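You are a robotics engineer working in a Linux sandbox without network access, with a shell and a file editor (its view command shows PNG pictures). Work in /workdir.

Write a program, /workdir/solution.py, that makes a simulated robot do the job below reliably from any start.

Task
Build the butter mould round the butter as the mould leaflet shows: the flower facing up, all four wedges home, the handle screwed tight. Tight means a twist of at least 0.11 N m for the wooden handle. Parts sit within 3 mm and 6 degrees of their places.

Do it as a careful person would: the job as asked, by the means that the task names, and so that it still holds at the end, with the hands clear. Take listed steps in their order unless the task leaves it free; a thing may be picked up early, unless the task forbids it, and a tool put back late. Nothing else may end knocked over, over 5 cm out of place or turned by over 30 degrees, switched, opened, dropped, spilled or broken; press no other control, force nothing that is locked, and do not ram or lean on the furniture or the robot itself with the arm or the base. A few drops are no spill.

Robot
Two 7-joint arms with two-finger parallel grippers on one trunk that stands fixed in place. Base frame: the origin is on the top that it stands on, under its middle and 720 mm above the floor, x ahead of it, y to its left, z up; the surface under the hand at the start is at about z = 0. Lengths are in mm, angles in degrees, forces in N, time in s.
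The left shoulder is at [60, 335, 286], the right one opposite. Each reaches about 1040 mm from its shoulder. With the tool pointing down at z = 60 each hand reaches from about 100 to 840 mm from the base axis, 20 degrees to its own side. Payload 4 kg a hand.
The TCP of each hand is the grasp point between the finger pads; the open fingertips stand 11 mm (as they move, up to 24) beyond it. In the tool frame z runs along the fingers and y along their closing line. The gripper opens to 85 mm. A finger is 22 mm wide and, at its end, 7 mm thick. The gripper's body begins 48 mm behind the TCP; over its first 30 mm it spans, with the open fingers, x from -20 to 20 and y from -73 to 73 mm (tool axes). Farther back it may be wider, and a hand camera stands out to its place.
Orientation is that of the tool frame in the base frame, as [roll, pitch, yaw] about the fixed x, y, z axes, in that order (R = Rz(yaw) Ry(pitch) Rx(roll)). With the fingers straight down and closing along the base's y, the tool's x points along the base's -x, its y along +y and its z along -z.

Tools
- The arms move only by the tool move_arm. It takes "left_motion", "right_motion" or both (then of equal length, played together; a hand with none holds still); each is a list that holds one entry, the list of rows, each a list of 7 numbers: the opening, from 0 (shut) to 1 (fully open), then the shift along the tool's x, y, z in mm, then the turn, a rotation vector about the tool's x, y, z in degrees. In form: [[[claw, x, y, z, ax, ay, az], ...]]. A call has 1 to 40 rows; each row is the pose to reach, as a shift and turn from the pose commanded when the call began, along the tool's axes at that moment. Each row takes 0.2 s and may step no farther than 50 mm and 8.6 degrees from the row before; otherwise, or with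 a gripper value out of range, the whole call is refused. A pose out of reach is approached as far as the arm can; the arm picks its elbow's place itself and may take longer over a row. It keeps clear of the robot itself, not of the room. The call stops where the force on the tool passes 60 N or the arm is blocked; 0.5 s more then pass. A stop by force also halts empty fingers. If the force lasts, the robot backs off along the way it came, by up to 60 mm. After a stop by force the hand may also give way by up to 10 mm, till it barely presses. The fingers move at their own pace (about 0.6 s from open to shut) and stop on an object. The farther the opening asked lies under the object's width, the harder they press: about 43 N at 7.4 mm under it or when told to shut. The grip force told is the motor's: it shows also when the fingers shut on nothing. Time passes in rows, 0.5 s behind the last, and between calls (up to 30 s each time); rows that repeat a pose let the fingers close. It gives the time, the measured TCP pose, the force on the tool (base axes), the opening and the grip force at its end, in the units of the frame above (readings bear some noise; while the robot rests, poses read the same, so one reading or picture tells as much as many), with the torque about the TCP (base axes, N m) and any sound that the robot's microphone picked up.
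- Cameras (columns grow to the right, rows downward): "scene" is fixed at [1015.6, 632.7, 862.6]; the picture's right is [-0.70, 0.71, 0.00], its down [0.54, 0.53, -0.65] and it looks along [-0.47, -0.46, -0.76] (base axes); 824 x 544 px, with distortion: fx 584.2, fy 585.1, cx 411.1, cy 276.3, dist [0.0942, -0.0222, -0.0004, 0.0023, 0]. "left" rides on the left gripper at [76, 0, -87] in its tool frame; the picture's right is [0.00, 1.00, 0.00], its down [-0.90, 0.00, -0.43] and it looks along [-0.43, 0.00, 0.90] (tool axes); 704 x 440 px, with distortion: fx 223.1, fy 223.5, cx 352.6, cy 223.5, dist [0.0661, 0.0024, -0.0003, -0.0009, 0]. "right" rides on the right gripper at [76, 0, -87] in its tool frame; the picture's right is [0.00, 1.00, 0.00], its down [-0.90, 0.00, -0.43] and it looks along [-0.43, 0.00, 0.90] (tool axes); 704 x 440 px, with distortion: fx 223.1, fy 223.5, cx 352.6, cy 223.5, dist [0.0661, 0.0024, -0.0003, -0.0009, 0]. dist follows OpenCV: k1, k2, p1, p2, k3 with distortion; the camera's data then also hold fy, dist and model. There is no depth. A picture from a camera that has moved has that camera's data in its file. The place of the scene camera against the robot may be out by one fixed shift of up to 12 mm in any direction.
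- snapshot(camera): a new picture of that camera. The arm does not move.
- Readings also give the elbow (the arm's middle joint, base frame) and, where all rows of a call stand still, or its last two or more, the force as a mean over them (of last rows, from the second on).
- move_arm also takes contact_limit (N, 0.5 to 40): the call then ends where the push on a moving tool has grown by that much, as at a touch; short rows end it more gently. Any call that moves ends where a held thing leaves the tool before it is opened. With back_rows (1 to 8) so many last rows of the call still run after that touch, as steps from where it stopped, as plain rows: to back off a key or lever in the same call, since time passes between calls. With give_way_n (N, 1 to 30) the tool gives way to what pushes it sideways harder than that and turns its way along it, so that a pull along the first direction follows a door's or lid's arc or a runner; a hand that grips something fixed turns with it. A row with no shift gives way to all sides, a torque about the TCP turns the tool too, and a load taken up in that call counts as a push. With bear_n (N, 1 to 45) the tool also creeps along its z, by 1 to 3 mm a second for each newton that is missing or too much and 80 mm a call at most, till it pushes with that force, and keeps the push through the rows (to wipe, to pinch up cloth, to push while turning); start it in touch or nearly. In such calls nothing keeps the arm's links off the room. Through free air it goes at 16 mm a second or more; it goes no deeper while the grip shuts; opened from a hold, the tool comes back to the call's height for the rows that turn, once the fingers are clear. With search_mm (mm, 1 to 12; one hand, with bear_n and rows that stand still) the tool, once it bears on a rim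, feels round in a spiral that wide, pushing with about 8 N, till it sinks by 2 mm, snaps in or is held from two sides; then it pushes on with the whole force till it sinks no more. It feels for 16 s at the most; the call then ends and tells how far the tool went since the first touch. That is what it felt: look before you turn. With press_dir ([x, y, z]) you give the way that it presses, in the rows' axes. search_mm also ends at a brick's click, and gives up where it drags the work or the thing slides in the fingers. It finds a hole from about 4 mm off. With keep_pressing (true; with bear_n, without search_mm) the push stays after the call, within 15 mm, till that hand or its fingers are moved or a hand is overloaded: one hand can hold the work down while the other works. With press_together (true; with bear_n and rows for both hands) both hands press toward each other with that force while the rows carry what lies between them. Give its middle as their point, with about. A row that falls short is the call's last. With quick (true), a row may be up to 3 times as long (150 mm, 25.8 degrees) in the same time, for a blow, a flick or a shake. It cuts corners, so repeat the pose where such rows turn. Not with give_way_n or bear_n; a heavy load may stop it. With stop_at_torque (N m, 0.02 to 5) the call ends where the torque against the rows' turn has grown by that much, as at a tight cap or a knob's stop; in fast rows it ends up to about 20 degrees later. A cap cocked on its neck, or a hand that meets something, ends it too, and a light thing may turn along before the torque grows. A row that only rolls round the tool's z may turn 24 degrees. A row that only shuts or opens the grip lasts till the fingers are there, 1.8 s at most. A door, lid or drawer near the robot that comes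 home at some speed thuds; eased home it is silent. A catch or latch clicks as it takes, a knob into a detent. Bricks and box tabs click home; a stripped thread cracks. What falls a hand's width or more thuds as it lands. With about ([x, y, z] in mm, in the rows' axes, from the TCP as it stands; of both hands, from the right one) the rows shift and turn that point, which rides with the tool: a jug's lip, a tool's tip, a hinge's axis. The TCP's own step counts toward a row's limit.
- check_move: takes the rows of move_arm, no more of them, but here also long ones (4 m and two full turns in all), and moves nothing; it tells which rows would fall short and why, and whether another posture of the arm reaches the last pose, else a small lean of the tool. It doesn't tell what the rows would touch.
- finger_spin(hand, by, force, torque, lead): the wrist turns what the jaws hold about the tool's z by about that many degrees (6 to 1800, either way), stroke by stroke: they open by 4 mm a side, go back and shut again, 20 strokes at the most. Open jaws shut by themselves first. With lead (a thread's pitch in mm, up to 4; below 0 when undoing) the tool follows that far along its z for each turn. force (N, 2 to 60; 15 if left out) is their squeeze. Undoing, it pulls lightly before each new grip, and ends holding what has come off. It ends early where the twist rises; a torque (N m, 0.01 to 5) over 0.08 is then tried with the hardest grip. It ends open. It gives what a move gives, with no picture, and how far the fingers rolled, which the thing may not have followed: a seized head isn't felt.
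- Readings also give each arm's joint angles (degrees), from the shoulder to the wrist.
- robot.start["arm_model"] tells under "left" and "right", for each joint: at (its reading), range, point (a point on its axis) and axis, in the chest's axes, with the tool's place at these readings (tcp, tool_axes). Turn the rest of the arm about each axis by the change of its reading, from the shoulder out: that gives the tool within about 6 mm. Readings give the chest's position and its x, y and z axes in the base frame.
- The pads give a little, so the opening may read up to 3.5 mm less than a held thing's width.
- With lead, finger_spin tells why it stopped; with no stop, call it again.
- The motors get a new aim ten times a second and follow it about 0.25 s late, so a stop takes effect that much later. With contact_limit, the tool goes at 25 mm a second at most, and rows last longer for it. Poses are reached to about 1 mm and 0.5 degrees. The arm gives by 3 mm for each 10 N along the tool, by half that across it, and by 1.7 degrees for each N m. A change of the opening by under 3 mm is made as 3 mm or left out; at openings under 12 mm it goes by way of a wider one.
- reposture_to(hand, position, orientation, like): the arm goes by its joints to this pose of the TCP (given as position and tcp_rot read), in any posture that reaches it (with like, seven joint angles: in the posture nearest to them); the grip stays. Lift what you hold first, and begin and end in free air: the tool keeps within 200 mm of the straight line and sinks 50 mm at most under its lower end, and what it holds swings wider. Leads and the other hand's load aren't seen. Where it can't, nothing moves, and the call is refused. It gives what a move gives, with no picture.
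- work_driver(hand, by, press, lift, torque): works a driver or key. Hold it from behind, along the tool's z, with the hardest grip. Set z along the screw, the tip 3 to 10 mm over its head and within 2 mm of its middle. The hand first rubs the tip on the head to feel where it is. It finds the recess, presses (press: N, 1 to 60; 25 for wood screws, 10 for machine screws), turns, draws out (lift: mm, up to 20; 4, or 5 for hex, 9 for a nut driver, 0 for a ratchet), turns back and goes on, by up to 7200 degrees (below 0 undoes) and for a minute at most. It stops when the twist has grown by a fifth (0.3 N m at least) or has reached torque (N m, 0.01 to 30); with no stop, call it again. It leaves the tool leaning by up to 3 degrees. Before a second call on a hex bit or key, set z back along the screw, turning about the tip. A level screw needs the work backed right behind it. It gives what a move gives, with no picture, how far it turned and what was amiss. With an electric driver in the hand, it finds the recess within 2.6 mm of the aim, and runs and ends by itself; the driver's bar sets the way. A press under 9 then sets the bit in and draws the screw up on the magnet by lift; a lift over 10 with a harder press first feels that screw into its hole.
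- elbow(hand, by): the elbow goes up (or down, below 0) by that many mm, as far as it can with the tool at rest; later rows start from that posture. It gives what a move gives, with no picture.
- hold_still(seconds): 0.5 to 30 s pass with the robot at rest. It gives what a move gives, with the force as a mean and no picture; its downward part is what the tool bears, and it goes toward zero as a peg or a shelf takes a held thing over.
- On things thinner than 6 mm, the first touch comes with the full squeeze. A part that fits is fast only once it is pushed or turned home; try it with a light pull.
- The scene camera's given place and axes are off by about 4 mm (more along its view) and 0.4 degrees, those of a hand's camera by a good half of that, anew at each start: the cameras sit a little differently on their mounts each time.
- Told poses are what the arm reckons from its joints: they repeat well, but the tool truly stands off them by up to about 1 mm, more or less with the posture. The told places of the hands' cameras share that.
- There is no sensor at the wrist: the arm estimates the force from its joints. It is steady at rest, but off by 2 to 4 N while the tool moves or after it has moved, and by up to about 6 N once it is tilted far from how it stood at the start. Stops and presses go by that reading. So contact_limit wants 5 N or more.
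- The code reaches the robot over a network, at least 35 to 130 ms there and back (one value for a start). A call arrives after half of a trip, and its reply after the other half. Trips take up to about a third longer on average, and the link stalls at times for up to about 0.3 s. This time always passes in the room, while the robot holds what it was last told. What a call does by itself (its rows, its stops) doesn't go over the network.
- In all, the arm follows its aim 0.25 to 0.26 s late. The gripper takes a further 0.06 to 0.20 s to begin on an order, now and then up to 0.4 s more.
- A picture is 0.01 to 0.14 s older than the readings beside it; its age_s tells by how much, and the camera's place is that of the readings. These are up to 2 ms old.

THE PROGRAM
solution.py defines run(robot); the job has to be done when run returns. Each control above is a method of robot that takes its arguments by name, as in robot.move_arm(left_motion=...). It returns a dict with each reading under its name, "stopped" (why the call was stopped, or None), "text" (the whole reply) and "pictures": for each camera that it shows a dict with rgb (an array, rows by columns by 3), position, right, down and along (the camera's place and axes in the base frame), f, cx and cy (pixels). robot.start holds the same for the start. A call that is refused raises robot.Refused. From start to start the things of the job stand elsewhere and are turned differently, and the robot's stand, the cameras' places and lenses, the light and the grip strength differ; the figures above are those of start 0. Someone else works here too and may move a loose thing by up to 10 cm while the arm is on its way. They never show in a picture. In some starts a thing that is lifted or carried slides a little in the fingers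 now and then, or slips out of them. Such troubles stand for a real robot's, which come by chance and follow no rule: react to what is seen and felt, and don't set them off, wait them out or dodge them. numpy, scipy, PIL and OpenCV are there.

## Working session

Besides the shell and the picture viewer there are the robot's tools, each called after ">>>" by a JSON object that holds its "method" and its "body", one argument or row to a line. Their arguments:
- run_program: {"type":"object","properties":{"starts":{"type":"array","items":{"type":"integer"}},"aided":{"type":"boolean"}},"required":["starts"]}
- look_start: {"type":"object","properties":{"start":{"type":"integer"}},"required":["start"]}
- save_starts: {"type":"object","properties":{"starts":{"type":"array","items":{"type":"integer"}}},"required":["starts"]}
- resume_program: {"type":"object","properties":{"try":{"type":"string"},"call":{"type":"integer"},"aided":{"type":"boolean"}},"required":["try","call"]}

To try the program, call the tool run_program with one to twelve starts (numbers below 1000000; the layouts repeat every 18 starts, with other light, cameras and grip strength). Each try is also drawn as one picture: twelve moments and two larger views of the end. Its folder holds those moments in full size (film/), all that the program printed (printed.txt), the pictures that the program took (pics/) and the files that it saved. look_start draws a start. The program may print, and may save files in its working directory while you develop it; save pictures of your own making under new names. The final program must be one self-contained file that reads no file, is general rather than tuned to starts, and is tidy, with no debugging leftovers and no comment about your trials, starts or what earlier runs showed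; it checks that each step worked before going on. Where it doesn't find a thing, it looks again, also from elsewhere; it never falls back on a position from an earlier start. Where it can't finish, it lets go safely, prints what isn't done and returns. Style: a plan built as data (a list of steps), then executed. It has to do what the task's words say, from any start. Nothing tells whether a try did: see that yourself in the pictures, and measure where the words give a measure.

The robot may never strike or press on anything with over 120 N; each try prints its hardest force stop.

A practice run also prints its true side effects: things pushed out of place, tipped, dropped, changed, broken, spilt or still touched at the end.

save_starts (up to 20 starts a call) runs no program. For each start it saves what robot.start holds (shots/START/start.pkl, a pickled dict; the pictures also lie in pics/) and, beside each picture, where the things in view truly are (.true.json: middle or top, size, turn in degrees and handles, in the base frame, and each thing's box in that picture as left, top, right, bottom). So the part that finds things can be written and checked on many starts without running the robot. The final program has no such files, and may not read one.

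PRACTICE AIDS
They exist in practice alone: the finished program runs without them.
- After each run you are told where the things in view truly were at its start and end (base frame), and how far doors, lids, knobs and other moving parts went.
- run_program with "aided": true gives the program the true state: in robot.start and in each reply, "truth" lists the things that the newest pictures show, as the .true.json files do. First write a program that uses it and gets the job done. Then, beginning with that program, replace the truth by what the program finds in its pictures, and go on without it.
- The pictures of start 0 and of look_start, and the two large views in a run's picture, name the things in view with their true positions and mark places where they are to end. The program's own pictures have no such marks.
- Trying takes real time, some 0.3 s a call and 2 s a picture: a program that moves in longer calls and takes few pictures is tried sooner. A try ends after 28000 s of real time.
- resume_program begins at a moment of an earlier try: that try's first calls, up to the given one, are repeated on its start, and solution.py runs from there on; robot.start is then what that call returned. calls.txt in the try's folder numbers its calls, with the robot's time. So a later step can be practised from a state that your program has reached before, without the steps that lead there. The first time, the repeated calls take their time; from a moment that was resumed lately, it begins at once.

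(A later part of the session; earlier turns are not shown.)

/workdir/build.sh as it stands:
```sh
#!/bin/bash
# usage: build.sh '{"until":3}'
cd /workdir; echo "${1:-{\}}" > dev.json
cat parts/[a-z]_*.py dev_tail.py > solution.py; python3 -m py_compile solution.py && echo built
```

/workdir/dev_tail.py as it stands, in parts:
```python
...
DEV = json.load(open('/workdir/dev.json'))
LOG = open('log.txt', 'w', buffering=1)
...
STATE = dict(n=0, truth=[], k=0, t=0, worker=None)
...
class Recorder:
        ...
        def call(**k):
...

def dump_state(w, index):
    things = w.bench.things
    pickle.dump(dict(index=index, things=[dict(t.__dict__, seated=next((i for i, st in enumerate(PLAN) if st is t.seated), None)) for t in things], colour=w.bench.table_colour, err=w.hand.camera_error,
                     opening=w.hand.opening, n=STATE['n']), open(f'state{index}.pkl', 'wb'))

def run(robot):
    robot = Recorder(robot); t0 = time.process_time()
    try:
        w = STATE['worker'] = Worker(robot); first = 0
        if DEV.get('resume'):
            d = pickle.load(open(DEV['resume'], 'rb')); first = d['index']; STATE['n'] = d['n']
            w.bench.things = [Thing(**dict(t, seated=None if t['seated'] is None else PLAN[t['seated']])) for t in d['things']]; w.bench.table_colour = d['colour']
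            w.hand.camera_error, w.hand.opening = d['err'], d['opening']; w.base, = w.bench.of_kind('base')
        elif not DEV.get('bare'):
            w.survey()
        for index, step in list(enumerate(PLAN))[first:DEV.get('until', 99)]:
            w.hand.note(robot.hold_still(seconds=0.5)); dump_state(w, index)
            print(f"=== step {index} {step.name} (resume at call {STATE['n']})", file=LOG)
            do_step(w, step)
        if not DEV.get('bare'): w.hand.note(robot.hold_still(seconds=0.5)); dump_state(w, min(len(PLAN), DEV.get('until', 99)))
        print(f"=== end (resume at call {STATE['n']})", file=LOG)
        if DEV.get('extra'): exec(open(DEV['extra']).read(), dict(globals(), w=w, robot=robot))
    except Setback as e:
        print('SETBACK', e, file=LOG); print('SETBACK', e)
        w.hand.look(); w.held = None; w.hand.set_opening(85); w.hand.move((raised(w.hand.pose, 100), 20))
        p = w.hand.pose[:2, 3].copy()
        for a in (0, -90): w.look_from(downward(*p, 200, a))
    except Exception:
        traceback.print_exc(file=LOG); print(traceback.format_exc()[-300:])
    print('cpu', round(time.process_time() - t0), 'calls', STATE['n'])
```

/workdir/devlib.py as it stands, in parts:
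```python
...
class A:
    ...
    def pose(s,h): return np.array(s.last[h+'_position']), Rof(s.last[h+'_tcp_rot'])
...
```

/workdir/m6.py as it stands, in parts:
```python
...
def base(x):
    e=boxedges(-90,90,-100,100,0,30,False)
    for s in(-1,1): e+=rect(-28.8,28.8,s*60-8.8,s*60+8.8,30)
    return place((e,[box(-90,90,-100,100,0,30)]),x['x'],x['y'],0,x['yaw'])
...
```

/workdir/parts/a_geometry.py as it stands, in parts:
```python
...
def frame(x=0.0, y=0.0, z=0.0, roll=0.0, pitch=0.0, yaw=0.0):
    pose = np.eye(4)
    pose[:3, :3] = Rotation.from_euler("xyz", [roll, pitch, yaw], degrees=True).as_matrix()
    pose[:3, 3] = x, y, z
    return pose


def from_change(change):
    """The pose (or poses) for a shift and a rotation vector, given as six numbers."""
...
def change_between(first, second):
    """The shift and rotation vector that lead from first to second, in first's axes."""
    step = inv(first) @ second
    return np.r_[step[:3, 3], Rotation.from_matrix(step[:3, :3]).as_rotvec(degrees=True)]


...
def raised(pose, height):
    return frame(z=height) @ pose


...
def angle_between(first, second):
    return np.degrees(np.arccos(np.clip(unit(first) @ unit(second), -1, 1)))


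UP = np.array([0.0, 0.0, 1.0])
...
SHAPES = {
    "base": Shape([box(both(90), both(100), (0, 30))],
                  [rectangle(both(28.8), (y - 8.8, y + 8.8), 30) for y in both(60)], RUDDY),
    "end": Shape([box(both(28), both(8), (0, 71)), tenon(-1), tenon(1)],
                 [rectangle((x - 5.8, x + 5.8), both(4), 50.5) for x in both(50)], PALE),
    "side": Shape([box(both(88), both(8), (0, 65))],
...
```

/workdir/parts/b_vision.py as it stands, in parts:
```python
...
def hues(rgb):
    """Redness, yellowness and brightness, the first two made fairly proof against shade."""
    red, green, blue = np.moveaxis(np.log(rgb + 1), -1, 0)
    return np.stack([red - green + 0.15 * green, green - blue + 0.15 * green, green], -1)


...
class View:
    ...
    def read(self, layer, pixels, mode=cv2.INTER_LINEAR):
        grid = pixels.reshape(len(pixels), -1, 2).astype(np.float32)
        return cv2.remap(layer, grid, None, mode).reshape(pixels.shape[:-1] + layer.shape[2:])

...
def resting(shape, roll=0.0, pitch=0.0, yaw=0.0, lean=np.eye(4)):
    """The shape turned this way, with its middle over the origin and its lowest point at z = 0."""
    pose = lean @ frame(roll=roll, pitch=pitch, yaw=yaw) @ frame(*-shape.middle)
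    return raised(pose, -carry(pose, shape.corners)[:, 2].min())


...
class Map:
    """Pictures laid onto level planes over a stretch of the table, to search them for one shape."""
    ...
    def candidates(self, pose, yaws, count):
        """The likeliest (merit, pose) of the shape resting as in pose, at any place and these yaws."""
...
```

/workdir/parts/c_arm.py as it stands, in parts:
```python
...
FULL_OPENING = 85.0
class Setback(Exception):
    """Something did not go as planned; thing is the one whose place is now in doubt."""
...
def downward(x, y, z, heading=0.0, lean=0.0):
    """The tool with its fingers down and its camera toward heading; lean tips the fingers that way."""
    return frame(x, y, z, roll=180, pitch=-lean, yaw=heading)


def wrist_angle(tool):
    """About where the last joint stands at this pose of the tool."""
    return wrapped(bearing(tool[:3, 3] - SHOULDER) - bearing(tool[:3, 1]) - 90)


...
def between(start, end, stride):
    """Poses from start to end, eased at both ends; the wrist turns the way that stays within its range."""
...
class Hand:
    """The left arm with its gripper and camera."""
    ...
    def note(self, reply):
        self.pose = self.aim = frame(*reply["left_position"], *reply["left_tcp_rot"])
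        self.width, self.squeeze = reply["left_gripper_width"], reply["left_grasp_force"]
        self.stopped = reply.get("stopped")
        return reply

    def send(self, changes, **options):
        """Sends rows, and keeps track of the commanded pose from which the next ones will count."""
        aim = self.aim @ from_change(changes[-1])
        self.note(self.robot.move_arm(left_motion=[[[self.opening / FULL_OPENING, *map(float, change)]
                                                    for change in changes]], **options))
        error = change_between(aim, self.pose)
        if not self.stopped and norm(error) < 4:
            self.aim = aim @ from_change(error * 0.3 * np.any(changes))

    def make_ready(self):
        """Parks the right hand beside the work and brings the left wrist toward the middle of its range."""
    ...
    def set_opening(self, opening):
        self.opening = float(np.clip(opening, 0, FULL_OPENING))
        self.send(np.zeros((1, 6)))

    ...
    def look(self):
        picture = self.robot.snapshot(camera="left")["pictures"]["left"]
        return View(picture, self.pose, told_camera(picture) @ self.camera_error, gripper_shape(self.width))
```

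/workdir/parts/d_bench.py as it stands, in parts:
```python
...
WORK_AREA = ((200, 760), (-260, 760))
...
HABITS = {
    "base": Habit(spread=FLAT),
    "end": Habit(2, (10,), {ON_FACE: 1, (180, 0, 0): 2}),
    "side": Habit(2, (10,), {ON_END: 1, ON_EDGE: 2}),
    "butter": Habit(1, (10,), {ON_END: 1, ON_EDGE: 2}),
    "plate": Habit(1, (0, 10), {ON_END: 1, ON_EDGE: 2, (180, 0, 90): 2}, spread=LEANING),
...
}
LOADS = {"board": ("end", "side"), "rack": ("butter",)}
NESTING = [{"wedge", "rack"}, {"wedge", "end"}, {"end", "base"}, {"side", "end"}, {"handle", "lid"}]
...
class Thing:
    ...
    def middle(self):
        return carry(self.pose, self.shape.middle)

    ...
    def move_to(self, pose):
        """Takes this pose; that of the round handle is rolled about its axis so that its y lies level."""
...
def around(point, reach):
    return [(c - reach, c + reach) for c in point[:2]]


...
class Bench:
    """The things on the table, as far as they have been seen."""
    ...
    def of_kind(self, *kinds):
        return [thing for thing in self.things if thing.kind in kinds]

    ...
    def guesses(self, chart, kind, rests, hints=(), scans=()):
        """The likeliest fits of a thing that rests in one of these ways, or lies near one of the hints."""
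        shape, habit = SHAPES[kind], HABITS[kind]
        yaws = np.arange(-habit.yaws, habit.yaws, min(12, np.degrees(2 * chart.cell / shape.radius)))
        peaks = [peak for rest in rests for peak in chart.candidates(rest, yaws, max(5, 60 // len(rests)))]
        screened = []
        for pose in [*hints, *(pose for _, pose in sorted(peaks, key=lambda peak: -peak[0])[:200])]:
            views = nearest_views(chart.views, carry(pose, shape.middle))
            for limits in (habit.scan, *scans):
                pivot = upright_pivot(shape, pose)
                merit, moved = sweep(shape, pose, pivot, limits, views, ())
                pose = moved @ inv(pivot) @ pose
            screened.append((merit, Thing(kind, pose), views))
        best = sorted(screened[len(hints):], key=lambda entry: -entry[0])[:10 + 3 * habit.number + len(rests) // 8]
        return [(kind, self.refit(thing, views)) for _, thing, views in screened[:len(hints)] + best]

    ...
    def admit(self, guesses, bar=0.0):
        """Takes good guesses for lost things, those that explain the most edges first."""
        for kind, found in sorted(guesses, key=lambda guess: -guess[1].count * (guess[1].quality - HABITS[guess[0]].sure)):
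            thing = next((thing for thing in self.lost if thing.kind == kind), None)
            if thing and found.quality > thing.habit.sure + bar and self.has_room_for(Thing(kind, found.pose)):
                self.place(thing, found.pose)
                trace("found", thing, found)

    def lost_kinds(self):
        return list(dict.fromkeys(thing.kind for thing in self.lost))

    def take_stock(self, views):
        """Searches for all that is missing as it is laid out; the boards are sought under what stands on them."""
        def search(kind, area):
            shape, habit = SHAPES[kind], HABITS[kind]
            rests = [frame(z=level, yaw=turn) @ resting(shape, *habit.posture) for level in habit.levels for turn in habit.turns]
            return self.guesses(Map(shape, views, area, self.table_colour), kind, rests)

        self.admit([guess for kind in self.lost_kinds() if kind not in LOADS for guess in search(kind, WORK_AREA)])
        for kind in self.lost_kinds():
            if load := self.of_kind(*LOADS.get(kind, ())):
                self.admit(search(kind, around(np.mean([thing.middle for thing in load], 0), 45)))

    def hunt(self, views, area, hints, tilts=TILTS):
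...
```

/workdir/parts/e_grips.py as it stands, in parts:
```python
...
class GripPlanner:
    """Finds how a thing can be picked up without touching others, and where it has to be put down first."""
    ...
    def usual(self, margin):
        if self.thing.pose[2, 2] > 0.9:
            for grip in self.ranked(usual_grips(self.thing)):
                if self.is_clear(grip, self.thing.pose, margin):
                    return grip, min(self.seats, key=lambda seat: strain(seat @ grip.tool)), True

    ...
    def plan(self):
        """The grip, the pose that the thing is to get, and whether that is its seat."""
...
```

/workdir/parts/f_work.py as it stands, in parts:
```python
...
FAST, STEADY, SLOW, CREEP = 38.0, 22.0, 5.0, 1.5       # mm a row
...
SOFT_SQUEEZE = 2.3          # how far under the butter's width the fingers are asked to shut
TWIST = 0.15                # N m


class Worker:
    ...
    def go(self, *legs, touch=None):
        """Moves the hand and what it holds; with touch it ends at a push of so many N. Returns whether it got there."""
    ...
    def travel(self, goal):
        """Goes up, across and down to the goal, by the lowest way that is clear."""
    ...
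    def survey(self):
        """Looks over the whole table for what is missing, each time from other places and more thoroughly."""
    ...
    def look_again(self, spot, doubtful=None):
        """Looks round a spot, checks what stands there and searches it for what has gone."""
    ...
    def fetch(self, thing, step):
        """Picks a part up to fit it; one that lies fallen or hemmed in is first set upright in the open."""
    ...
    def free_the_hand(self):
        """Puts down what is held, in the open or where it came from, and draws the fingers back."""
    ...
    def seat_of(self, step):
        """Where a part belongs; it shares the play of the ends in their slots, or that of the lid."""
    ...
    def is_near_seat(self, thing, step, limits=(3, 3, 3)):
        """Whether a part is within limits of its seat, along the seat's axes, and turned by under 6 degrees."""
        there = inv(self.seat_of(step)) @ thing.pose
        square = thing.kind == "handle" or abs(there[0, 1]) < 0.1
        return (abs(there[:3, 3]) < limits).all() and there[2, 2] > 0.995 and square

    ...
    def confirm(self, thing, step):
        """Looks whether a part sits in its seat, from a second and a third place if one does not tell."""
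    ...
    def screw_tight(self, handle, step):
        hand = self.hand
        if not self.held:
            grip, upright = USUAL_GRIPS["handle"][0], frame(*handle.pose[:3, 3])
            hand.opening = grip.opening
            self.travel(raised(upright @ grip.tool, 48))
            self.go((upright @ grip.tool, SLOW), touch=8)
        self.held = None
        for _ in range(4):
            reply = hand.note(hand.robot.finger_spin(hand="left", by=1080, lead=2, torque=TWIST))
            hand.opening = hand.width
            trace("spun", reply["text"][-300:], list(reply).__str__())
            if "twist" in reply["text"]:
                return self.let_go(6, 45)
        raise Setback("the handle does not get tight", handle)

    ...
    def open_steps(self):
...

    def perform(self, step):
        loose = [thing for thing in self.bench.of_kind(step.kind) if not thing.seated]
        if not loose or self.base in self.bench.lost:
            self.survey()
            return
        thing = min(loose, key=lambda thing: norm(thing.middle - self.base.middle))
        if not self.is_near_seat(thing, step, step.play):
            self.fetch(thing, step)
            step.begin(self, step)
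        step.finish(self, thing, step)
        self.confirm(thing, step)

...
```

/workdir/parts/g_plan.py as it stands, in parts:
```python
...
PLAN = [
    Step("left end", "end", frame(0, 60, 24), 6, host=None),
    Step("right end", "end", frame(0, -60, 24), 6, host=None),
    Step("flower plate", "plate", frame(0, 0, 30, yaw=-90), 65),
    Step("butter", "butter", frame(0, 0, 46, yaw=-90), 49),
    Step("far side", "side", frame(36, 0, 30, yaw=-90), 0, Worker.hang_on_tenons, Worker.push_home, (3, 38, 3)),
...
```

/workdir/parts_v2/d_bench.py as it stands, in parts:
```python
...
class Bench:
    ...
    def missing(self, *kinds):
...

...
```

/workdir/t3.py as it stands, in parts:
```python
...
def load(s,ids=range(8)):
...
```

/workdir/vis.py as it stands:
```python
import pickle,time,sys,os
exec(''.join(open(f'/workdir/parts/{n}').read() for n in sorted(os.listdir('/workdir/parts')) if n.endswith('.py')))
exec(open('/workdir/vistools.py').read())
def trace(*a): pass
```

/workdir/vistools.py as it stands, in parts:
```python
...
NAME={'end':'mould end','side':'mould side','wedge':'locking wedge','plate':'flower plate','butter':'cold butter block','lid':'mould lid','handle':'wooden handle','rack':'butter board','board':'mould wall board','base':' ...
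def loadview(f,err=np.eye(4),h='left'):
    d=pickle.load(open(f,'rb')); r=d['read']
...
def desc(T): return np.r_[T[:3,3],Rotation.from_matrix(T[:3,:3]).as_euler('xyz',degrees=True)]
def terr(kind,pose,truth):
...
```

```bash
cd /workdir; cat parts_v2/e_*.py | sed -n 1,400p | grep -n "finger_spin" -B25 -A25 | head -90; ls parts_v2; cat x3.py 2>/dev/null | head -60
```

```text
271-        out = np.sign(step.seat[0, 3])
272-        seat = self.line_up(step, frame(y=out * 52, z=18), frame(y=out * 44, z=4))
273-        self.bring((seat @ frame(y=out * 44, z=-3), CREEP), touch=5)
274-        trace("touched", change_between(seat, self.held.pose))
275-        self.grip = inv(self.hand.pose) @ raised(self.held.pose, seat[2, 3] - self.held.pose[2, 3])
276-        self.bring((seat @ frame(y=out * 41, z=0.5), CREEP), (seat @ frame(y=out * 33, z=0.5), CREEP),
277-                   (seat @ frame(y=out * 20, z=0.5), 3), touch=6)
278-        off = change_between(seat, self.held.pose)
279-        trace("slid", off)
280-        if abs(off[1]) > 23:
281-            raise Setback(f"the {step.name} does not go onto the tenons")
282-        thing = self.let_go(7, 32)
283-        tool = thing.pose @ SIDE_TOP_GRIP.tool()
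284-        self.hand.opening = SIDE_TOP_GRIP.open
285-        self.go((raised(tool, 11), SLOW))
286-        self.grasp(thing, SIDE_TOP_GRIP, tool)
287-        self.bring((seat @ frame(y=out * 3, z=0.3), 4), (seat @ frame(y=-out * 0.7, z=0.3), CREEP), touch=6)
288-        trace("home", change_between(seat, thing.pose))
289-        self.confirm(self.let_go(7, 30), step)
290-
291-    def screw(self, step):
292-        hand = self.hand
293-        self.sink(step, 11)
294-        self.held = None
295-        for _ in range(4):
296:            reply = hand.note(hand.robot.finger_spin(hand="left", by=1080, lead=2, torque=0.15))
297-            if reply["fingers rolled"] < 1000:
298-                break
299-
300-    def set_down(self, pose):
301-        self.travel(raised(pose, 16) @ inv(self.grip))
302-        self.see_held(self.hand.look())
303-        self.bring((raised(pose, 4), SLOW), (raised(pose, -3), CREEP), touch=6)
304-        thing = self.let_go(20)
305-        thing.pose = pose
306-
307-    def stand_up(self, handle):
308-        rack, = self.bench.of_kind("rack")
309-        place = frame(*carry(rack.pose, np.array([-20, 20, 10])), yaw=90)
310-        self.pick(handle, LYING_HANDLE_GRIP)
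311-        self.set_down(place @ resting(handle.shape, 0, 86))
312-        self.pick(handle, TURNING_HANDLE_GRIP, (180,))
313-        self.set_down(place)
314-
315-
316-@dataclass
317-class Step:
318-    name: str
319-    kind: str
320-    seat: np.ndarray
321-    entry: float
a_geometry.py
b_vision.py
c_arm.py
d_bench.py
e_work.py
h=w.hand
for T in (0.15,0.2,0.3,0.45):
    r=h.note(robot.finger_spin(hand='left',by=90,lead=2,torque=T)); v=h.look()
    print([(x['name'],x['centre'],x['yaw']) for x in STATE['truth'] if x['name'] in('wooden handle','mould lid','mould base')],r['left_wrist_torque'],file=LOG)
h.move((raised(h.pose,60),20))
```

```bash
cd /workdir; python3 - <<'EOF'
import re
p='parts/f_work.py'; s=open(p).read()
i=s.index("    def perform(self, step):")
s=s[:i]+'''    def part_for(self, step):
        """The loose part that is to go in next; the table is surveyed while something is missing."""
        bench = self.bench
        for _ in range(2):
            needed = {"base", step.kind} & set(bench.lost_kinds())
            if bench.lost and self.surveys < (MOST_SURVEYS if needed else 2):
                self.survey()
        loose = [thing for thing in bench.of_kind(step.kind) if not thing.seated]
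        if not loose or self.base in bench.lost:
            raise Setback(f"the {step.name} has not been found")
        return min(loose, key=lambda thing: norm(thing.middle - self.seat_of(step)[:3, 3]))

    def perform(self, step):
        thing = self.part_for(step)
        if not self.is_near_seat(thing, step, step.play):
            self.fetch(thing, step)
            step.begin(self, step)
        step.finish(self, thing, step)
        self.confirm(thing, step)
        if not self.open_steps():
            self.look_again(self.base.middle)

    def recover(self, setback):
        """Frees the hand, and looks again at what a setback has put in doubt."""
        doubtful, spot = setback.thing, self.hand.pose[:3, 3]
        self.free_the_hand()
        self.look_again(doubtful.middle if doubtful else spot, doubtful)

    def withdraw(self):
        """Puts down whatever is held and takes the hand away from the work."""
        try:
            if self.held:
                self.free_the_hand()
            self.travel(downward(480, 430, 280))
        except Setback as setback:
            print(f"Setback: {setback}.")
            self.hand.set_opening(FULL_OPENING)
'''
s=s.replace('''TWIST = 0.15                # N m
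''','''TWIST = 0.15                # N m
MOST_SURVEYS, MOST_SETBACKS = 7, 16
''')
open(p,'w').write(s)

p='parts/g_plan.py'; s=open(p).read()
s+='''

def run(robot):
    worker, setback = Worker(robot, PLAN), None
    worker.hand.make_ready()
    while worker.open_steps() and worker.setbacks < MOST_SETBACKS:
        try:
            if setback:
                worker.recover(setback)
                setback = None
            else:
                worker.perform(worker.open_steps()[0])
        except Setback as trouble:
            print(f"Setback: {trouble}.")
            setback = trouble
            worker.setbacks += 1
    worker.withdraw()
    left = [step.name for step in worker.open_steps()]
    print(f"Not done: {', '.join(left)}." if left else "The mould is built.")
'''
open(p,'w').write(s)

p='parts/c_arm.py'; s=open(p).read()
s=s.replace('''    def send(self, changes, **options):
        """Sends rows, and keeps track of the commanded pose from which the next ones will count."""
        aim = self.aim @ from_change(changes[-1])
        self.note(self.robot.move_arm(left_motion=[[[self.opening / FULL_OPENING, *map(float, change)]
                                                    for change in changes]], **options))
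''','''    def call(self, control, **arguments):
        try:
            return self.note(control(**arguments))
        except self.robot.Refused as refusal:
            raise Setback(f"a call was refused: {refusal}") from refusal

    def send(self, changes, **options):
        """Sends rows, and keeps track of the commanded pose from which the next ones will count."""
        aim = self.aim @ from_change(changes[-1])
        rows = [[self.opening / FULL_OPENING, *map(float, change)] for change in changes]
        self.call(self.robot.move_arm, left_motion=[rows], **options)
''')
open(p,'w').write(s)
p='parts/f_work.py'; s=open(p).read()
s=s.replace('''hand.note(hand.robot.finger_spin(hand="left", by=1080, lead=2, torque=TWIST))''','''hand.call(hand.robot.finger_spin, hand="left", by=1080, lead=2, torque=TWIST)''')
open(p,'w').write(s)

p='dev_tail.py'; s=open(p).read()
i=s.index("def dump_state")
s=s[:i]+'''def pack(t): return dict(t.__dict__, seated=next((i for i, st in enumerate(PLAN) if st is t.seated), None))
def unpack(t): return Thing(**dict(t, seated=None if t['seated'] is None else PLAN[t['seated']]))
def dump_state(w, name, **more):
    pickle.dump(dict(things=[pack(t) for t in w.bench.things], lost=[pack(t) for t in w.bench.lost], colour=w.bench.table_colour, err=w.hand.camera_error,
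                     opening=w.hand.opening, aim=w.hand.aim, n=STATE['n'], surveys=w.surveys, setbacks=w.setbacks, **more), open(f'{name}.pkl', 'wb'))

class Enough(BaseException): pass

_init, _perform, _recover, _ready, _line_up, _run, _hunt = Worker.__init__, Worker.perform, Worker.recover, Hand.make_ready, Worker.line_up, run, Bench.hunt
def init(w, robot, plan):
    _init(w, robot, plan); STATE['worker'] = w
    if DEV.get('resume'):
        d = pickle.load(open(DEV['resume'], 'rb')); STATE['n'] = d['n']
        w.bench.things = [unpack(t) for t in d['things']]; w.bench.lost = [unpack(t) for t in d['lost']]; w.bench.table_colour = d['colour']
        w.hand.camera_error, w.hand.opening, w.hand.aim, w.surveys, w.setbacks = d['err'], d['opening'], d['aim'], d['surveys'], d['setbacks']
        allthings = w.bench.things + w.bench.lost
        w.base, = [t for t in allthings if t.kind == 'base']
        if 'doubt' in d:
            w.held = None if d['held'] is None else allthings[d['held']]; w.grip, w.taken_from = d['grip'], d['taken']
            STATE['pending'] = Setback('resumed', None if d['doubt'] is None else allthings[d['doubt']])
def ready(h):
    if not DEV.get('resume'): _ready(h)
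def perform(w, step):
    if STATE.get('pending'): raise STATE.pop('pending')
    index = PLAN.index(step)
    if STATE['n'] > 2: w.hand.send(np.zeros((1, 6))); dump_state(w, f"state{STATE['n']}")
    print(f"=== step {index} {step.name} (resume at call {STATE['n']}) cpu {time.process_time():.0f}", file=LOG)
    if index >= DEV.get('until', 99): raise Enough
    _perform(w, step)
def recover(w, setback):
    a = w.bench.things + w.bench.lost
    w.hand.send(np.zeros((1, 6)))
    dump_state(w, f"state{STATE['n']}", held=a.index(w.held) if w.held else None, doubt=a.index(setback.thing) if setback.thing else None, grip=w.grip, taken=w.taken_from)
    print(f"  SETBACK {setback} (resume at call {STATE['n']}) cpu {time.process_time():.0f}", file=LOG)
    if w.setbacks > DEV.get('patience', 99): raise Enough
    _recover(w, setback)
def hunt(b, views, area, hints, *a):
    os.makedirs('hunts', exist_ok=True); t0 = time.process_time()
    pickle.dump(dict(views=[v.tag for v in views], cameras=[v.camera for v in views], area=area, hints=hints, things=[pack(t) for t in b.things], lost=[pack(t) for t in b.lost], colour=b.table_colour, args=a), open(f"hunts/{STATE['n']}.pkl", 'wb'))
    _hunt(b, views, area, hints, *a)
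    print(f"  hunted#{STATE['n']} {time.process_time() - t0:.0f}s, lost:", b.lost_kinds(), file=LOG)
def line_up(w, step, far, near):
    index = PLAN.index(step)
    if index in DEV.get('drops', ()) and index not in STATE.setdefault('dropped', set()):
        STATE['dropped'].add(index); rng = np.random.default_rng(int(abs(w.hand.pose[0, 3]) * 1000) + DEV.get('seed', 0))
        move = w.hand.move
        def dropping(*legs, **o):
            poses = []
            for goal, stride in legs: poses += between(poses[-1] if poses else w.hand.aim, goal, stride)
            k = max(2, int(len(poses) * rng.uniform(*DEV.get('share', (0.15, 0.9))))); poses = poses[:k][:38]
            rows = [[w.hand.opening / 85, *map(float, change_between(w.hand.aim, p))] for p in poses]
            rows.append(list(rows[-1])); o = min(1, (w.hand.width + 14) / 85)
            for r in rows[-3:]: r[0] = o
            w.hand.note(w.hand.robot.move_arm(left_motion=[rows])); w.hand.set_opening(0)
            return True
        w.hand.move = dropping
        try: w.travel(w.seat_of(step) @ far @ inv(w.grip))
        finally: del w.hand.move
    return _line_up(w, step, far, near)
Worker.__init__, Worker.perform, Worker.recover, Hand.make_ready, Worker.line_up, Bench.hunt = init, perform, recover, ready, line_up, hunt

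def run(robot):
    robot = Recorder(robot); t0 = time.process_time()
    try:
        try: _run(robot)
        except Enough: pass
        if DEV.get('extra'): exec(open(DEV['extra']).read(), dict(globals(), w=STATE['worker'], robot=robot))
    except Exception:
        traceback.print_exc(file=LOG); print(traceback.format_exc()[-300:])
    print('cpu', round(time.process_time() - t0), 'calls', STATE['n'])
'''
open(p,'w').write(s)
EOF
cat > x3.py <<'EOF'
h=w.hand
hd=[t for t in w.bench.things if t.kind=='handle'][0]
tool=frame(*hd.pose[:3,3]) @ USUAL_GRIPS['handle'][0].tool
h.opening=60; w.travel(raised(tool,48)); w.go((tool,SLOW),touch=8)
for T in (0.15,0.2,0.3,0.45):
    r=h.note(robot.finger_spin(hand='left',by=90,lead=2,torque=T)); v=h.look()
    print([(x['name'],x['centre'],x['yaw']) for x in STATE['truth'] if x['name'] in('wooden handle','mould lid','mould base')],r['left_wrist_torque'],file=LOG)
h.opening=h.width; h.move((raised(h.pose,60),20))
EOF
./build.sh '{}'; cat sim_offline.py | head -70; cat t10.py; ls runs/005_start0
```

```text
built
# offline check of take_stock and grip choice on saved survey views
exec(''.join(open(f'/workdir/parts/{n}').read() for n in sorted(__import__('os').listdir('/workdir/parts')) if n.endswith('.py')))
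exec(open('/workdir/vistools.py').read())
HE=pickle.load(open('he.pkl','rb'))
def trace(tag,*a):
    if tag=='found': print(f' {a[0].kind[:4]}:{a[1]:.2f}/{terr(a[0].kind,a[0].pose,truth):.0f}',end='')
    if tag=='grip': print(f' [{a[0].kind[:4]} c={a[1]:.1f} o={a[2]:.0f}]',end='')
for s in map(int,sys.argv[1:]):
    err=from_change([HE[s][f'he{i}'] for i in range(6)]); t0=time.process_time()
    V=[loadview(f'runs/005_start{s}/s{i}.pkl',err) for i in (0,1,2,3,4,5,6,7,9)]; truth=pickle.load(open(f'runs/005_start{s}/truth.pkl','rb'))
    class R: start=pickle.load(open(f'shots/{s}/start.pkl','rb'))
    w=Worker(R); b=w.bench; b.table_colour=np.median(np.vstack([hues(v.image[::8,::8])[v.free[::8,::8]>.9] for v in V]),0)
    print(s,end=''); b.take_stock(V); print('  n=',len(b.things),round(time.process_time()-t0))
    h,=b.of_kind('handle'); t=[t for t in truth if t['name']==NAME['handle']][0]; print('    handle',bearing(h.pose[:3,2]).round(),t['yaw'],h.pose[2,2].round(2))
    pickle.dump([(t.kind,t.pose) for t in b.things],open(f'v/things{s}.pkl','wb'))
exec(open('vis.py').read())
def trace(tag,*a):
    if tag=='grip': print(f' [{a[0].kind[:4]} c={a[1]:.1f} o={a[2]:.0f} lean={angle_between(a[3][:3,2],-UP):.0f}]',end='')
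for s in range(9):
    class R: start=pickle.load(open(f'shots/{s}/start.pkl','rb'))
    w=Worker(R); b=w.bench; b.things=[Thing(k,p) for k,p in pickle.load(open(f'v/things{s}.pkl','rb'))]
    print(s,end='')
    w.choose_grip(b.of_kind('plate')[0],GRIPS['plate'],(0,180))
    b.things=b.of_kind('base','rack','board','leaflet','handle')
    h,=b.of_kind('handle'); w.choose_grip(h,LYING_HANDLE_GRIP,(0,180)); print(h.middle.round(),bearing(h.pose[:3,2]).round())
calls.txt
film
film.png
pics
printed.txt
s0.pkl
s0.png
s1.pkl
s1.png
s10.pkl
s10.png
s2.pkl
s2.png
s3.pkl
s3.png
s4.pkl
s4.png
s5.pkl
s5.png
s6.pkl
s6.png
s7.pkl
s7.png
s8.pkl
s8.png
s9.pkl
s9.png
solution.py
truth.pkl
```

```bash
cd /workdir; cat > sim_offline.py <<'EOF'
# offline check of take_stock on saved survey views
exec(open('vis.py').read())
HE=pickle.load(open('he.pkl','rb'))
def trace(tag,*a):
    if tag=='found': print(f' {a[0].kind[:4]}:{a[1].quality:.2f}/{terr(a[0].kind,a[0].pose,truth):.0f}',end='')
for s in map(int,sys.argv[1:]):
    err=from_change([HE[s][f'he{i}'] for i in range(6)]); t0=time.process_time()
    V=[loadview(f'runs/005_start{s}/s{i}.pkl',err) for i in (0,1,2,3,4,5,6,7,9)]; truth=pickle.load(open(f'runs/005_start{s}/truth.pkl','rb'))
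    b=Bench(); b.table_colour=np.median(np.vstack([hues(v.image[::8,::8])[v.free[::8,::8]>.9] for v in V]),0)
    print(s,end=''); b.take_stock(V); print('  lost=',b.lost_kinds(),round(time.process_time()-t0))
    pickle.dump([(t.kind,t.pose) for t in b.things],open(f'v/things{s}.pkl','wb'))
EOF
cat > t10.py <<'EOF'
exec(open('vis.py').read())
def trace(tag,*a):
    if tag=='grip': print(f'   {a[0].kind[:4]} m={a[1]:.1f} o={a[3]:.0f} lean={angle_between(a[2][:3,2],-UP):.0f}->{angle_between(a[5][:3,2],-UP):.0f} wr={wrist_angle(a[2]):.0f}->{wrist_angle(a[5]):.0f} at {a[0].middle.round()} to {desc(a[4]).round()} {time.process_time()-t0:.0f}s')
for s in map(int,sys.argv[1:]):
    class R: start=pickle.load(open(f'shots/{s}/start.pkl','rb'))
    w=Worker(R,PLAN); b=w.bench; b.things=[Thing(k,p) for k,p in pickle.load(open(f'v/things{s}.pkl','rb'))]; b.lost=[]; w.base,=b.of_kind('base')
    print(s)
    for step in PLAN:
        th=w.part_for(step)
        for _ in range(4):
            t0=time.process_time()
            if step.kind not in('handle','plate'):
                g,place,seat=GripPlanner(b,th,w.seat_of(step)).usual(2.0)
            else: g,place,seat=GripPlanner(b,th,w.seat_of(step)).plan()
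            th.move_to(place)
            if seat: th.pose=w.seat_of(step); th.seated=step; break
EOF
(python3 sim_offline.py 0 1 2 3 4 > v/o1.txt 2>&1 &  python3 sim_offline.py 5 6 7 8 > v/o2.txt 2>&1; wait); cat v/o1.txt v/o2.txt
```

```text
0 base:0.85/1 plat:0.86/1 side:0.83/1 end:0.87/1 side:0.82/1 end:0.84/1 lid:0.77/1 butt:0.82/1 hand:0.79/1 wedg:0.65/1 leaf:0.74/20 wedg:0.67/0 wedg:0.59/0 wedg:0.66/0 boar:0.58/1 rack:0.69/2  lost= [] 55
1 plat:0.89/1 base:0.82/0 side:0.86/1 end:0.84/1 side:0.84/1 end:0.79/0 lid:0.76/0 butt:0.85/1 leaf:0.77/20 hand:0.75/0 wedg:0.63/1 wedg:0.61/0 wedg:0.62/1 wedg:0.48/2 boar:0.58/1 rack:0.63/1  lost= [] 58
2 base:0.77/0 plat:0.72/1 butt:0.84/1 side:0.71/1 lid:0.68/1 end:0.66/1 end:0.63/0 leaf:0.73/21 wedg:0.57/1 wedg:0.54/1 side:0.55/1 wedg:0.63/1 wedg:0.54/1 hand:0.54/1 boar:0.47/2 rack:0.57/1  lost= [] 57
3 base:0.77/1 plat:0.80/2 end:0.83/1 side:0.82/1 end:0.81/1 side:0.70/1 butt:0.84/2 lid:0.72/1 leaf:0.87/22 hand:0.67/1 wedg:0.66/2 wedg:0.61/1 wedg:0.51/2 wedg:0.68/1 boar:0.59/2 rack:0.64/1  lost= [] 58
4 base:0.82/1 plat:0.88/1 side:0.80/1 side:0.76/0 end:0.74/1 lid:0.77/1 end:0.73/1 butt:0.83/1 leaf:0.69/21 wedg:0.63/0 wedg:0.56/1 hand:0.63/1 wedg:0.65/1 wedg:0.44/2 boar:0.56/0 rack:0.64/1  lost= [] 59
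5 base:0.81/1 plat:0.82/1 side:0.81/1 end:0.79/1 end:0.80/1 side:0.74/1 lid:0.76/1 butt:0.80/1 leaf:0.75/21 hand:0.69/1 wedg:0.59/1 wedg:0.59/1 wedg:0.66/1 wedg:0.39/20 boar:0.60/1 rack:0.64/1  lost= [] 55
6 base:0.86/0 plat:0.85/1 end:0.81/1 side:0.73/2 side:0.69/3 lid:0.75/0 butt:0.80/1 end:0.68/1 leaf:0.85/20 wedg:0.67/0 hand:0.65/1 wedg:0.60/0 wedg:0.57/0 wedg:0.70/0 boar:0.59/2 rack:0.63/1  lost= [] 58
7 base:0.80/1 plat:0.73/2 end:0.71/2 side:0.71/5 lid:0.67/1 butt:0.70/2 side:0.59/5 hand:0.77/2 leaf:0.70/999 end:0.58/1 wedg:0.59/1 wedg:0.61/1 wedg:0.44/1 wedg:0.64/1 boar:0.54/1 rack:0.56/2  lost= [] 58
8 base:0.80/0 plat:0.86/1 end:0.84/1 side:0.77/1 lid:0.76/0 butt:0.84/1 side:0.60/1 wedg:0.62/0 leaf:0.75/21 wedg:0.60/1 wedg:0.65/0 wedg:0.68/0 hand:0.60/0 boar:0.52/0 rack:0.68/1  lost= ['end'] 58
```

```bash
cd /workdir; cat > t11.py <<'EOF'
exec(open('vis.py').read())
HE=pickle.load(open('he.pkl','rb'))
s=int(sys.argv[1]); kind=sys.argv[2]
err=from_change([HE[s][f'he{i}'] for i in range(6)])
V=[loadview(f'runs/005_start{s}/s{i}.pkl',err) for i in (0,1,2,3,4,5,6,7,9)]; truth=pickle.load(open(f'runs/005_start{s}/truth.pkl','rb'))
b=Bench(); b.table_colour=np.median(np.vstack([hues(v.image[::8,::8])[v.free[::8,::8]>.9] for v in V]),0)
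shape,habit=SHAPES[kind],HABITS[kind]
rests=[frame(z=level, yaw=turn) @ resting(shape, *habit.posture) for level in habit.levels for turn in habit.turns]
print([(t['centre'],t['yaw']) for t in truth if t['name']==NAME[kind]])
ch=Map(shape,V,WORK_AREA,b.table_colour)
yaws = np.arange(-habit.yaws, habit.yaws, min(12, np.degrees(2 * ch.cell / shape.radius)))
P=ch.candidates(rests[0],yaws,60)
print([(i,round(float(m),2),round(terr(kind,p,truth)),round(desc(p)[5])) for i,(m,p) in enumerate(P) if terr(kind,p,truth)<14])
for k,f in b.guesses(ch,kind,rests): print(f'{f.quality:.2f} n={f.count} e={terr(kind,f.pose,truth):.0f}',desc(f.pose)[[0,1,5]].round(),end=' | ')
EOF
python3 t11.py 8 end > v/o1.txt 2>&1 & python3 t11.py 5 wedge > v/o2.txt 2>&1; wait; cat v/o1.txt; echo; cat v/o2.txt; grep -n "def take_stock" -B45 -A30 parts_v2/d_bench.py | sed -n 1,110p
```

```text
[([482.0, -50.0, 46.0], 164.0), ([424.0, -33.0, 46.0], 164.0)]
[(31, 0.19, 1, 74)]
0.84 n=524 e=1 [424. -34.  74.] | 0.18 n=422 e=54 [521. -88.  85.] | 0.26 n=446 e=449 [615. 379.  93.] | 0.13 n=312 e=121 [307.  -5.   8.] | 0.12 n=313 e=110 [318.  -4.   8.] | 0.12 n=311 e=125 [303.  -4.   7.] | 0.18 n=426 e=614 [424. 581.  -1.] | 0.17 n=493 e=536 [447. 503. -92.] | 0.29 n=418 e=16 [409. -29.  73.] | 0.41 n=511 e=19 [442. -30.  74.] | 0.21 n=409 e=37 [419.   4.  72.] | 0.28 n=418 e=16 [409. -29.  73.] | 0.14 n=514 e=507 [447. 473. -95.] | 0.18 n=423 e=126 [585.  23. -16.] | 0.29 n=461 e=569 [564. 518.  91.] | 0.14 n=417 e=144 [ 609. -117.   73.] | 
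[([622.0, 396.0, 47.0], 88.0), ([623.0, 442.0, 47.0], 88.0), ([625.0, 488.0, 47.0], 88.0), ([626.0, 534.0, 47.0], 88.0)]
[(0, 0.53, 1, 5), (1, 0.36, 1, -14), (2, 0.33, 5, -42), (7, 0.27, 11, 82), (11, 0.26, 2, -42)]
0.59 n=137 e=1 [623. 396.  -2.] | 0.23 n=174 e=297 [327. 365. -81.] | 0.22 n=167 e=16 [627. 411. -26.] | 0.39 n=173 e=20 [643. 439.  -1.] | 0.26 n=143 e=274 [349. 375. -67.] | 0.59 n=163 e=1 [625. 487.   3.] | 0.29 n=155 e=376 [580.  22.   5.] | 0.35 n=102 e=1 [625. 534. -49.] | 0.34 n=147 e=396 [523.  12. -96.] | 0.32 n=154 e=527 [ 558. -127.  -57.] | 0.66 n=96 e=1 [624. 441. -10.] | 0.13 n=120 e=142 [484. 545.  -2.] | 0.21 n=181 e=277 [347. 364.  12.] | 0.27 n=136 e=395 [584.   3.  11.] | 0.28 n=221 e=309 [ 324.  314. -122.] | 0.24 n=164 e=17 [620. 379.  78.] | 0.25 n=175 e=295 [329. 358. -88.] | 0.17 n=143 e=47 [579. 498.  84.] | 0.22 n=169 e=20 [645. 489.  -2.] | 0.12 n=184 e=54 [675. 456.  51.] | 0.07 n=122 e=144 [485. 566.   8.] | 0.25 n=96 e=18 [631. 458. -27.] | 90-        return [(thing.shape, thing.pose) for thing in self.things if thing not in left_out]
91-
92-    def clearance(self, shape, pose, *left_out):
93-        return min([gap(shape, pose, *solid) for solid in self.solids(*left_out)], default=np.inf)
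94-
95-    def refit(self, thing, views, scan=None):
96-        """The best fit of a standing thing to these views, from where it is thought to be."""
97-        return fit(thing.shape, thing.pose, HABITS[thing.kind].spread, views, self.solids(thing), scan=scan)
98-
99-    def guesses(self, kind, views, area, rests):
100-        """Things of this kind that the views may show, each with its merit."""
101-        shape, habit = SHAPES[kind], HABITS[kind]
102-        chart, screened = Map(shape, views, area, self.table_colour), []
103-        yaws = np.arange(-habit.yaws, habit.yaws, min(12, np.degrees(2 * chart.cell / shape.radius)))
104-        for (roll, pitch, height), turn in itertools.product(rests, habit.turns):
105-            for _, pose in chart.candidates(raised(resting(shape, roll, pitch), height), yaws + turn, 60 // len(habit.turns)):
106-                pivot = upright_pivot(shape, pose)
107-                nearest = sorted(views, key=lambda view: norm(view.camera[:3, 3] - pivot[:3, 3]))[:4]
108-                merit, moved = sweep(shape, pose, pivot, habit.scan, nearest, ())
109-                screened.append((merit, Thing(kind, moved @ inv(pivot) @ pose), nearest))
110-        for _, thing, nearest in sorted(screened, key=lambda entry: -entry[0])[:10 + 3 * habit.number]:
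111-            found = self.refit(thing, nearest)
112-            thing.move_to(found.pose)
113-            yield found.quality * min(1, 0.5 + 2 * colour_match(shape, found.pose, nearest, self.table_colour)), thing
114-
115-    def missing(self, *kinds):
116-        return [kind for kind in kinds if len(self.of_kind(kind)) < HABITS[kind].number]
117-
118-    def search(self, kinds, views, area=WORK_AREA):
119-        """Adds the missing things of these kinds that the views show, the surest first."""
120-        rated = [entry for kind in self.missing(*kinds) for entry in self.guesses(kind, views, area, HABITS[kind].rests)]
121-        for merit, thing in sorted(rated, key=lambda entry: -entry[0]):
122-            if merit > HABITS[thing.kind].sure and self.missing(thing.kind) and self.has_room_for(thing):
123-                self.things.append(thing)
124-                trace("found", thing, merit)
125-
126-    def has_room_for(self, thing):
127-        """Whether a thing could be there, given the others; only wedges reach into another thing, the rack."""
128-        for other in self.things:
129-            if {thing.kind, other.kind} != {"wedge", "rack"} and (
130-                    gap(thing.shape, thing.pose, other.shape, other.pose) < -3
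131-                    or other.kind == thing.kind and norm(other.middle - thing.middle) < 9):
132-                return False
133-        return True
134-
135:    def take_stock(self, views):
136-        """Searches the views for all that is missing; the boards are sought under what stands on them."""
137-        self.search([kind for kind in HABITS if kind not in LOADS], views)
138-        for kind, load in LOADS.items():
139-            if self.of_kind(*load):
140-                self.search([kind], views, around(np.mean([thing.middle for thing in self.of_kind(*load)], 0), 45))
```

```bash
cd /workdir; python3 - <<'EOF'
p='parts/d_bench.py'; s=open(p).read()
s=s.replace('''        self.admit([guess for kind in self.lost_kinds() if kind not in LOADS for guess in search(kind, WORK_AREA)])
        for kind in self.lost_kinds():
            if load := self.of_kind(*LOADS.get(kind, ())):
                self.admit(search(kind, around(np.mean([thing.middle for thing in load], 0), 45)))
''','''        search(HABITS.keys() - LOADS.keys(), WORK_AREA)
        for board, load in LOADS.items():
            for kinds, reach in ((load, 130), ([board], 60)):
                if places := [thing.middle for thing in self.of_kind(*load)]:
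                    search(kinds, around((np.min(places, 0) + np.max(places, 0)) / 2, reach))
''')
s=s.replace('''        """Searches for all that is missing as it is laid out; the boards are sought under what stands on them."""
        def search(kind, area):
            shape, habit = SHAPES[kind], HABITS[kind]
            rests = [frame(z=level, yaw=turn) @ resting(shape, *habit.posture) for level in habit.levels for turn in habit.turns]
            return self.guesses(Map(shape, views, area, self.table_colour), kind, rests)
''','''        """Searches for all that is missing as it is laid out: everywhere, and then round what stands on each board."""
        def search(kinds, area):
            guesses = []
            for kind in (kind for kind in self.lost_kinds() if kind in kinds):
                shape, habit = SHAPES[kind], HABITS[kind]
                rests = [frame(z=level, yaw=turn) @ resting(shape, *habit.posture) for level in habit.levels for turn in habit.turns]
                guesses += self.guesses(Map(shape, views, area, self.table_colour), kind, rests)
            self.admit(guesses)
''')
s=s.replace('''LOADS = {"board": ("end", "side"), "rack": ("butter",)}''','''LOADS = {"board": ("end", "side"), "rack": ("butter", "lid", "wedge")}''')
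s=s.replace('''        peaks = [peak for rest in rests for peak in chart.candidates(rest, yaws, max(5, 60 // len(rests)))]
''','''        sectors = list(itertools.product(rests, np.array_split(yaws, 4 if kind == "wedge" else 1)))
        peaks = [peak for sector in sectors for peak in chart.candidates(*sector, max(5, 80 // len(sectors)))]
''')
s=s.replace("[:10 + 3 * habit.number + len(rests) // 8]","[:8 + 5 * habit.number + len(rests) // 8]")
open(p,'w').write(s)
EOF
(python3 sim_offline.py 0 1 2 3 4 > v/o1.txt 2>&1 &  python3 sim_offline.py 5 6 7 8 > v/o2.txt 2>&1; wait); cat v/o1.txt v/o2.txt | sed 's/base[^ ]* //'
```

```text
0 plat:0.86/1 side:0.83/1 end:0.87/1 side:0.82/1 end:0.84/1 lid:0.77/1 butt:0.82/1 hand:0.79/1 wedg:0.68/0 wedg:0.65/1 leaf:0.74/20 wedg:0.59/0 wedg:0.67/0 boar:0.58/1 rack:0.69/2  lost= [] 64
1 plat:0.89/1 side:0.86/1 end:0.84/1 side:0.84/1 end:0.79/0 lid:0.76/0 butt:0.85/1 leaf:0.77/20 hand:0.75/0 wedg:0.64/1 wedg:0.61/0 wedg:0.59/0 wedg:0.72/0 boar:0.59/1 rack:0.63/1  lost= [] 63
2 plat:0.72/1 butt:0.84/1 side:0.71/1 lid:0.68/1 end:0.66/1 end:0.63/0 leaf:0.73/21 wedg:0.57/1 wedg:0.54/1 wedg:0.69/1 side:0.55/1 wedg:0.54/1 hand:0.54/1 boar:0.47/2 rack:0.57/1  lost= [] 63
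3 plat:0.80/2 end:0.83/1 side:0.82/1 end:0.81/1 side:0.70/1 butt:0.84/2 lid:0.72/1 leaf:0.87/22 hand:0.67/1 wedg:0.66/2 wedg:0.63/1 wedg:0.61/1 wedg:0.68/1 boar:0.59/2 rack:0.65/1  lost= [] 63
4 plat:0.88/1 side:0.80/1 side:0.76/0 end:0.74/1 lid:0.77/1 end:0.73/1 butt:0.83/1 leaf:0.69/21 wedg:0.58/1 wedg:0.63/0 wedg:0.56/1 hand:0.63/1 wedg:0.65/1 boar:0.56/0 rack:0.64/1  lost= [] 64
5 plat:0.82/1 side:0.81/1 end:0.79/1 end:0.80/1 side:0.74/1 lid:0.76/1 butt:0.80/1 leaf:0.75/21 hand:0.69/1 wedg:0.59/1 wedg:0.70/1 wedg:0.59/1 wedg:0.49/0 boar:0.59/1 rack:0.65/1  lost= [] 64
6 plat:0.85/1 end:0.81/1 side:0.73/2 side:0.69/3 lid:0.75/0 butt:0.80/1 end:0.68/1 leaf:0.85/20 wedg:0.67/0 wedg:0.62/1 hand:0.65/1 wedg:0.57/0 wedg:0.70/0 boar:0.59/2 rack:0.63/1  lost= [] 63
7 plat:0.73/2 end:0.71/2 side:0.71/5 lid:0.67/1 butt:0.70/2 side:0.59/5 hand:0.77/2 leaf:0.70/999 end:0.58/1 wedg:0.60/1 wedg:0.60/1 wedg:0.49/0 wedg:0.64/1 boar:0.56/47 rack:0.56/2  lost= [] 64
8 plat:0.86/1 end:0.84/1 side:0.77/1 lid:0.76/0 end:0.72/1 butt:0.84/1 side:0.60/1 wedg:0.62/1 leaf:0.75/21 wedg:0.60/1 wedg:0.65/0 wedg:0.68/0 hand:0.60/0 boar:0.53/1 rack:0.68/1  lost= [] 62
```

```bash
cd /workdir; sed -i 's/(\[board\], 60)/([board], 38)/' parts/d_bench.py; (timeout 550 python3 t10.py 0 1 2 3 4 > v/o1.txt 2>&1 &  timeout 550 python3 t10.py 5 6 7 8 > v/o2.txt 2>&1; wait); cat v/o1.txt v/o2.txt
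```

```text
0
   plat m=2.0 o=76 lean=13->0 wr=-52->73 at [364. 507.  16.] to [500. 201.  30.  -0.  -0. -90.] 0s
   hand m=2.0 o=56 lean=3->2 wr=13->-89 at [618. 346.  27.] to [525. 400.  26.  -0.  86. 101.] 3s
   hand m=2.0 o=56 lean=46->40 wr=92->-89 at [520. 425.  27.] to [520. 425.  10.   0.   0. -79.] 1s
   hand m=2.0 o=60 lean=0->0 wr=11->-17 at [520. 425.  36.] to [500. 201. 112.  -0.   0.  -0.] 0s
1
   plat m=2.0 o=76 lean=0->0 wr=-76->73 at [650. 276.   8.] to [500. 200.  30.   0.  -0. -90.] 0s
   hand m=2.0 o=56 lean=12->12 wr=36->-88 at [473. 610.  17.] to [496. 506.  26.   0.  86. 115.] 2s
   hand m=2.0 o=56 lean=38->48 wr=-88->-91 at [485. 530.  27.] to [485. 530.  10.   0.   0. 115.] 1s
   hand m=2.0 o=60 lean=0->0 wr=25->-17 at [485. 530.  36.] to [500. 200. 112.  -0.  -0.   0.] 0s
2
   plat m=2.0 o=76 lean=0->0 wr=29->73 at [468. 369.  18.] to [500. 200.  30.   0.  -0. -90.] 0s
   hand m=2.0 o=56 lean=47->40 wr=-73->-89 at [703. 347.  17.] to [555. 425.  10.   0.   0. -80.] 1s
   hand m=2.0 o=60 lean=0->0 wr=10->-17 at [555. 425.  36.] to [500. 200. 112.  -0.  -0.  -0.] 0s
3
   plat m=2.0 o=76 lean=0->0 wr=-6->73 at [442. 363.  19.] to [499. 199.  30.  -0.  -0. -90.] 0s
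   hand m=2.0 o=56 lean=38->48 wr=57->-91 at [647. 255.  17.] to [660. 250.   0.   0.   0.  82.] 1s
   hand m=2.0 o=60 lean=0->0 wr=-8->-17 at [660. 250.  26.] to [499. 199. 112.  -0.   0.  -0.] 0s
4
   plat m=2.0 o=76 lean=0->0 wr=-59->73 at [416. 537.  18.] to [500. 200.  30.   0.   0.  90.] 0s
   hand m=2.0 o=56 lean=46->40 wr=28->76 at [522. 608.  16.] to [485. 530.  10.   0.   0. 115.] 1s
   hand m=2.0 o=60 lean=0->0 wr=25->-17 at [485. 530.  36.] to [500. 200. 112.  -0.   0.  -0.] 0s
5
   plat m=2.0 o=76 lean=6->0 wr=-79->73 at [648. 300.  14.] to [500. 200.  30.  -0.  -0. -90.] 0s
   hand m=2.0 o=56 lean=34->52 wr=64->-91 at [669. 434.  17.] to [555. 460.  10.   0.   0. 104.] 2s
   hand m=2.0 o=60 lean=0->0 wr=14->-17 at [555. 460.  36.] to [500. 200. 112.  -0.   0.  -0.] 0s
6
   plat m=2.0 o=63 lean=0->0 wr=-2->73 at [543. 351.  19.] to [500. 200.  30.   0.  -0. -90.] 0s
   hand m=2.0 o=56 lean=2->2 wr=40->-89 at [427. 353.  27.] to [454. 364.  26.  -0.  86.  98.] 4s
   hand m=2.0 o=56 lean=46->40 wr=93->-89 at [450. 390.  27.] to [450. 390.  10.   0.   0. -82.] 1s
   hand m=2.0 o=60 lean=0->0 wr=8->-17 at [450. 390.  36.] to [500. 200. 112.  -0.  -0.   0.] 0s
7
   plat m=2.0 o=76 lean=0->0 wr=4->72 at [502. 377.  17.] to [501. 199.  30.   0.   0. -90.] 0s
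   hand m=2.0 o=56 lean=10->6 wr=-64->-89 at [399. 599.  20.] to [462. 507.  26.  -0.  86. 117.] 1s
   hand m=2.0 o=56 lean=38->48 wr=-88->-91 at [450. 530.  27.] to [450. 530.  10.   0.   0. 117.] 1s
   hand m=2.0 o=60 lean=0->0 wr=27->-18 at [450. 530.  36.] to [501. 199. 112.   0.  -0.   0.] 0s
8
   plat m=2.0 o=76 lean=0->0 wr=-66->74 at [659. 302.   8.] to [500. 200.  30.  -0.  -0. -90.] 0s
   hand m=2.0 o=56 lean=31->56 wr=-30->-80 at [673. 557.  17.] to [520. 495.  10.   0.   0. 109.] 1s
   hand m=2.0 o=60 lean=0->0 wr=19->-17 at [520. 495.  36.] to [500. 200. 112.  -0.   0.   0.] 0s
```

```bash
cd /workdir; ./build.sh '{"extra":"/workdir/x3.py","patience":2}'
```

```text
built
```

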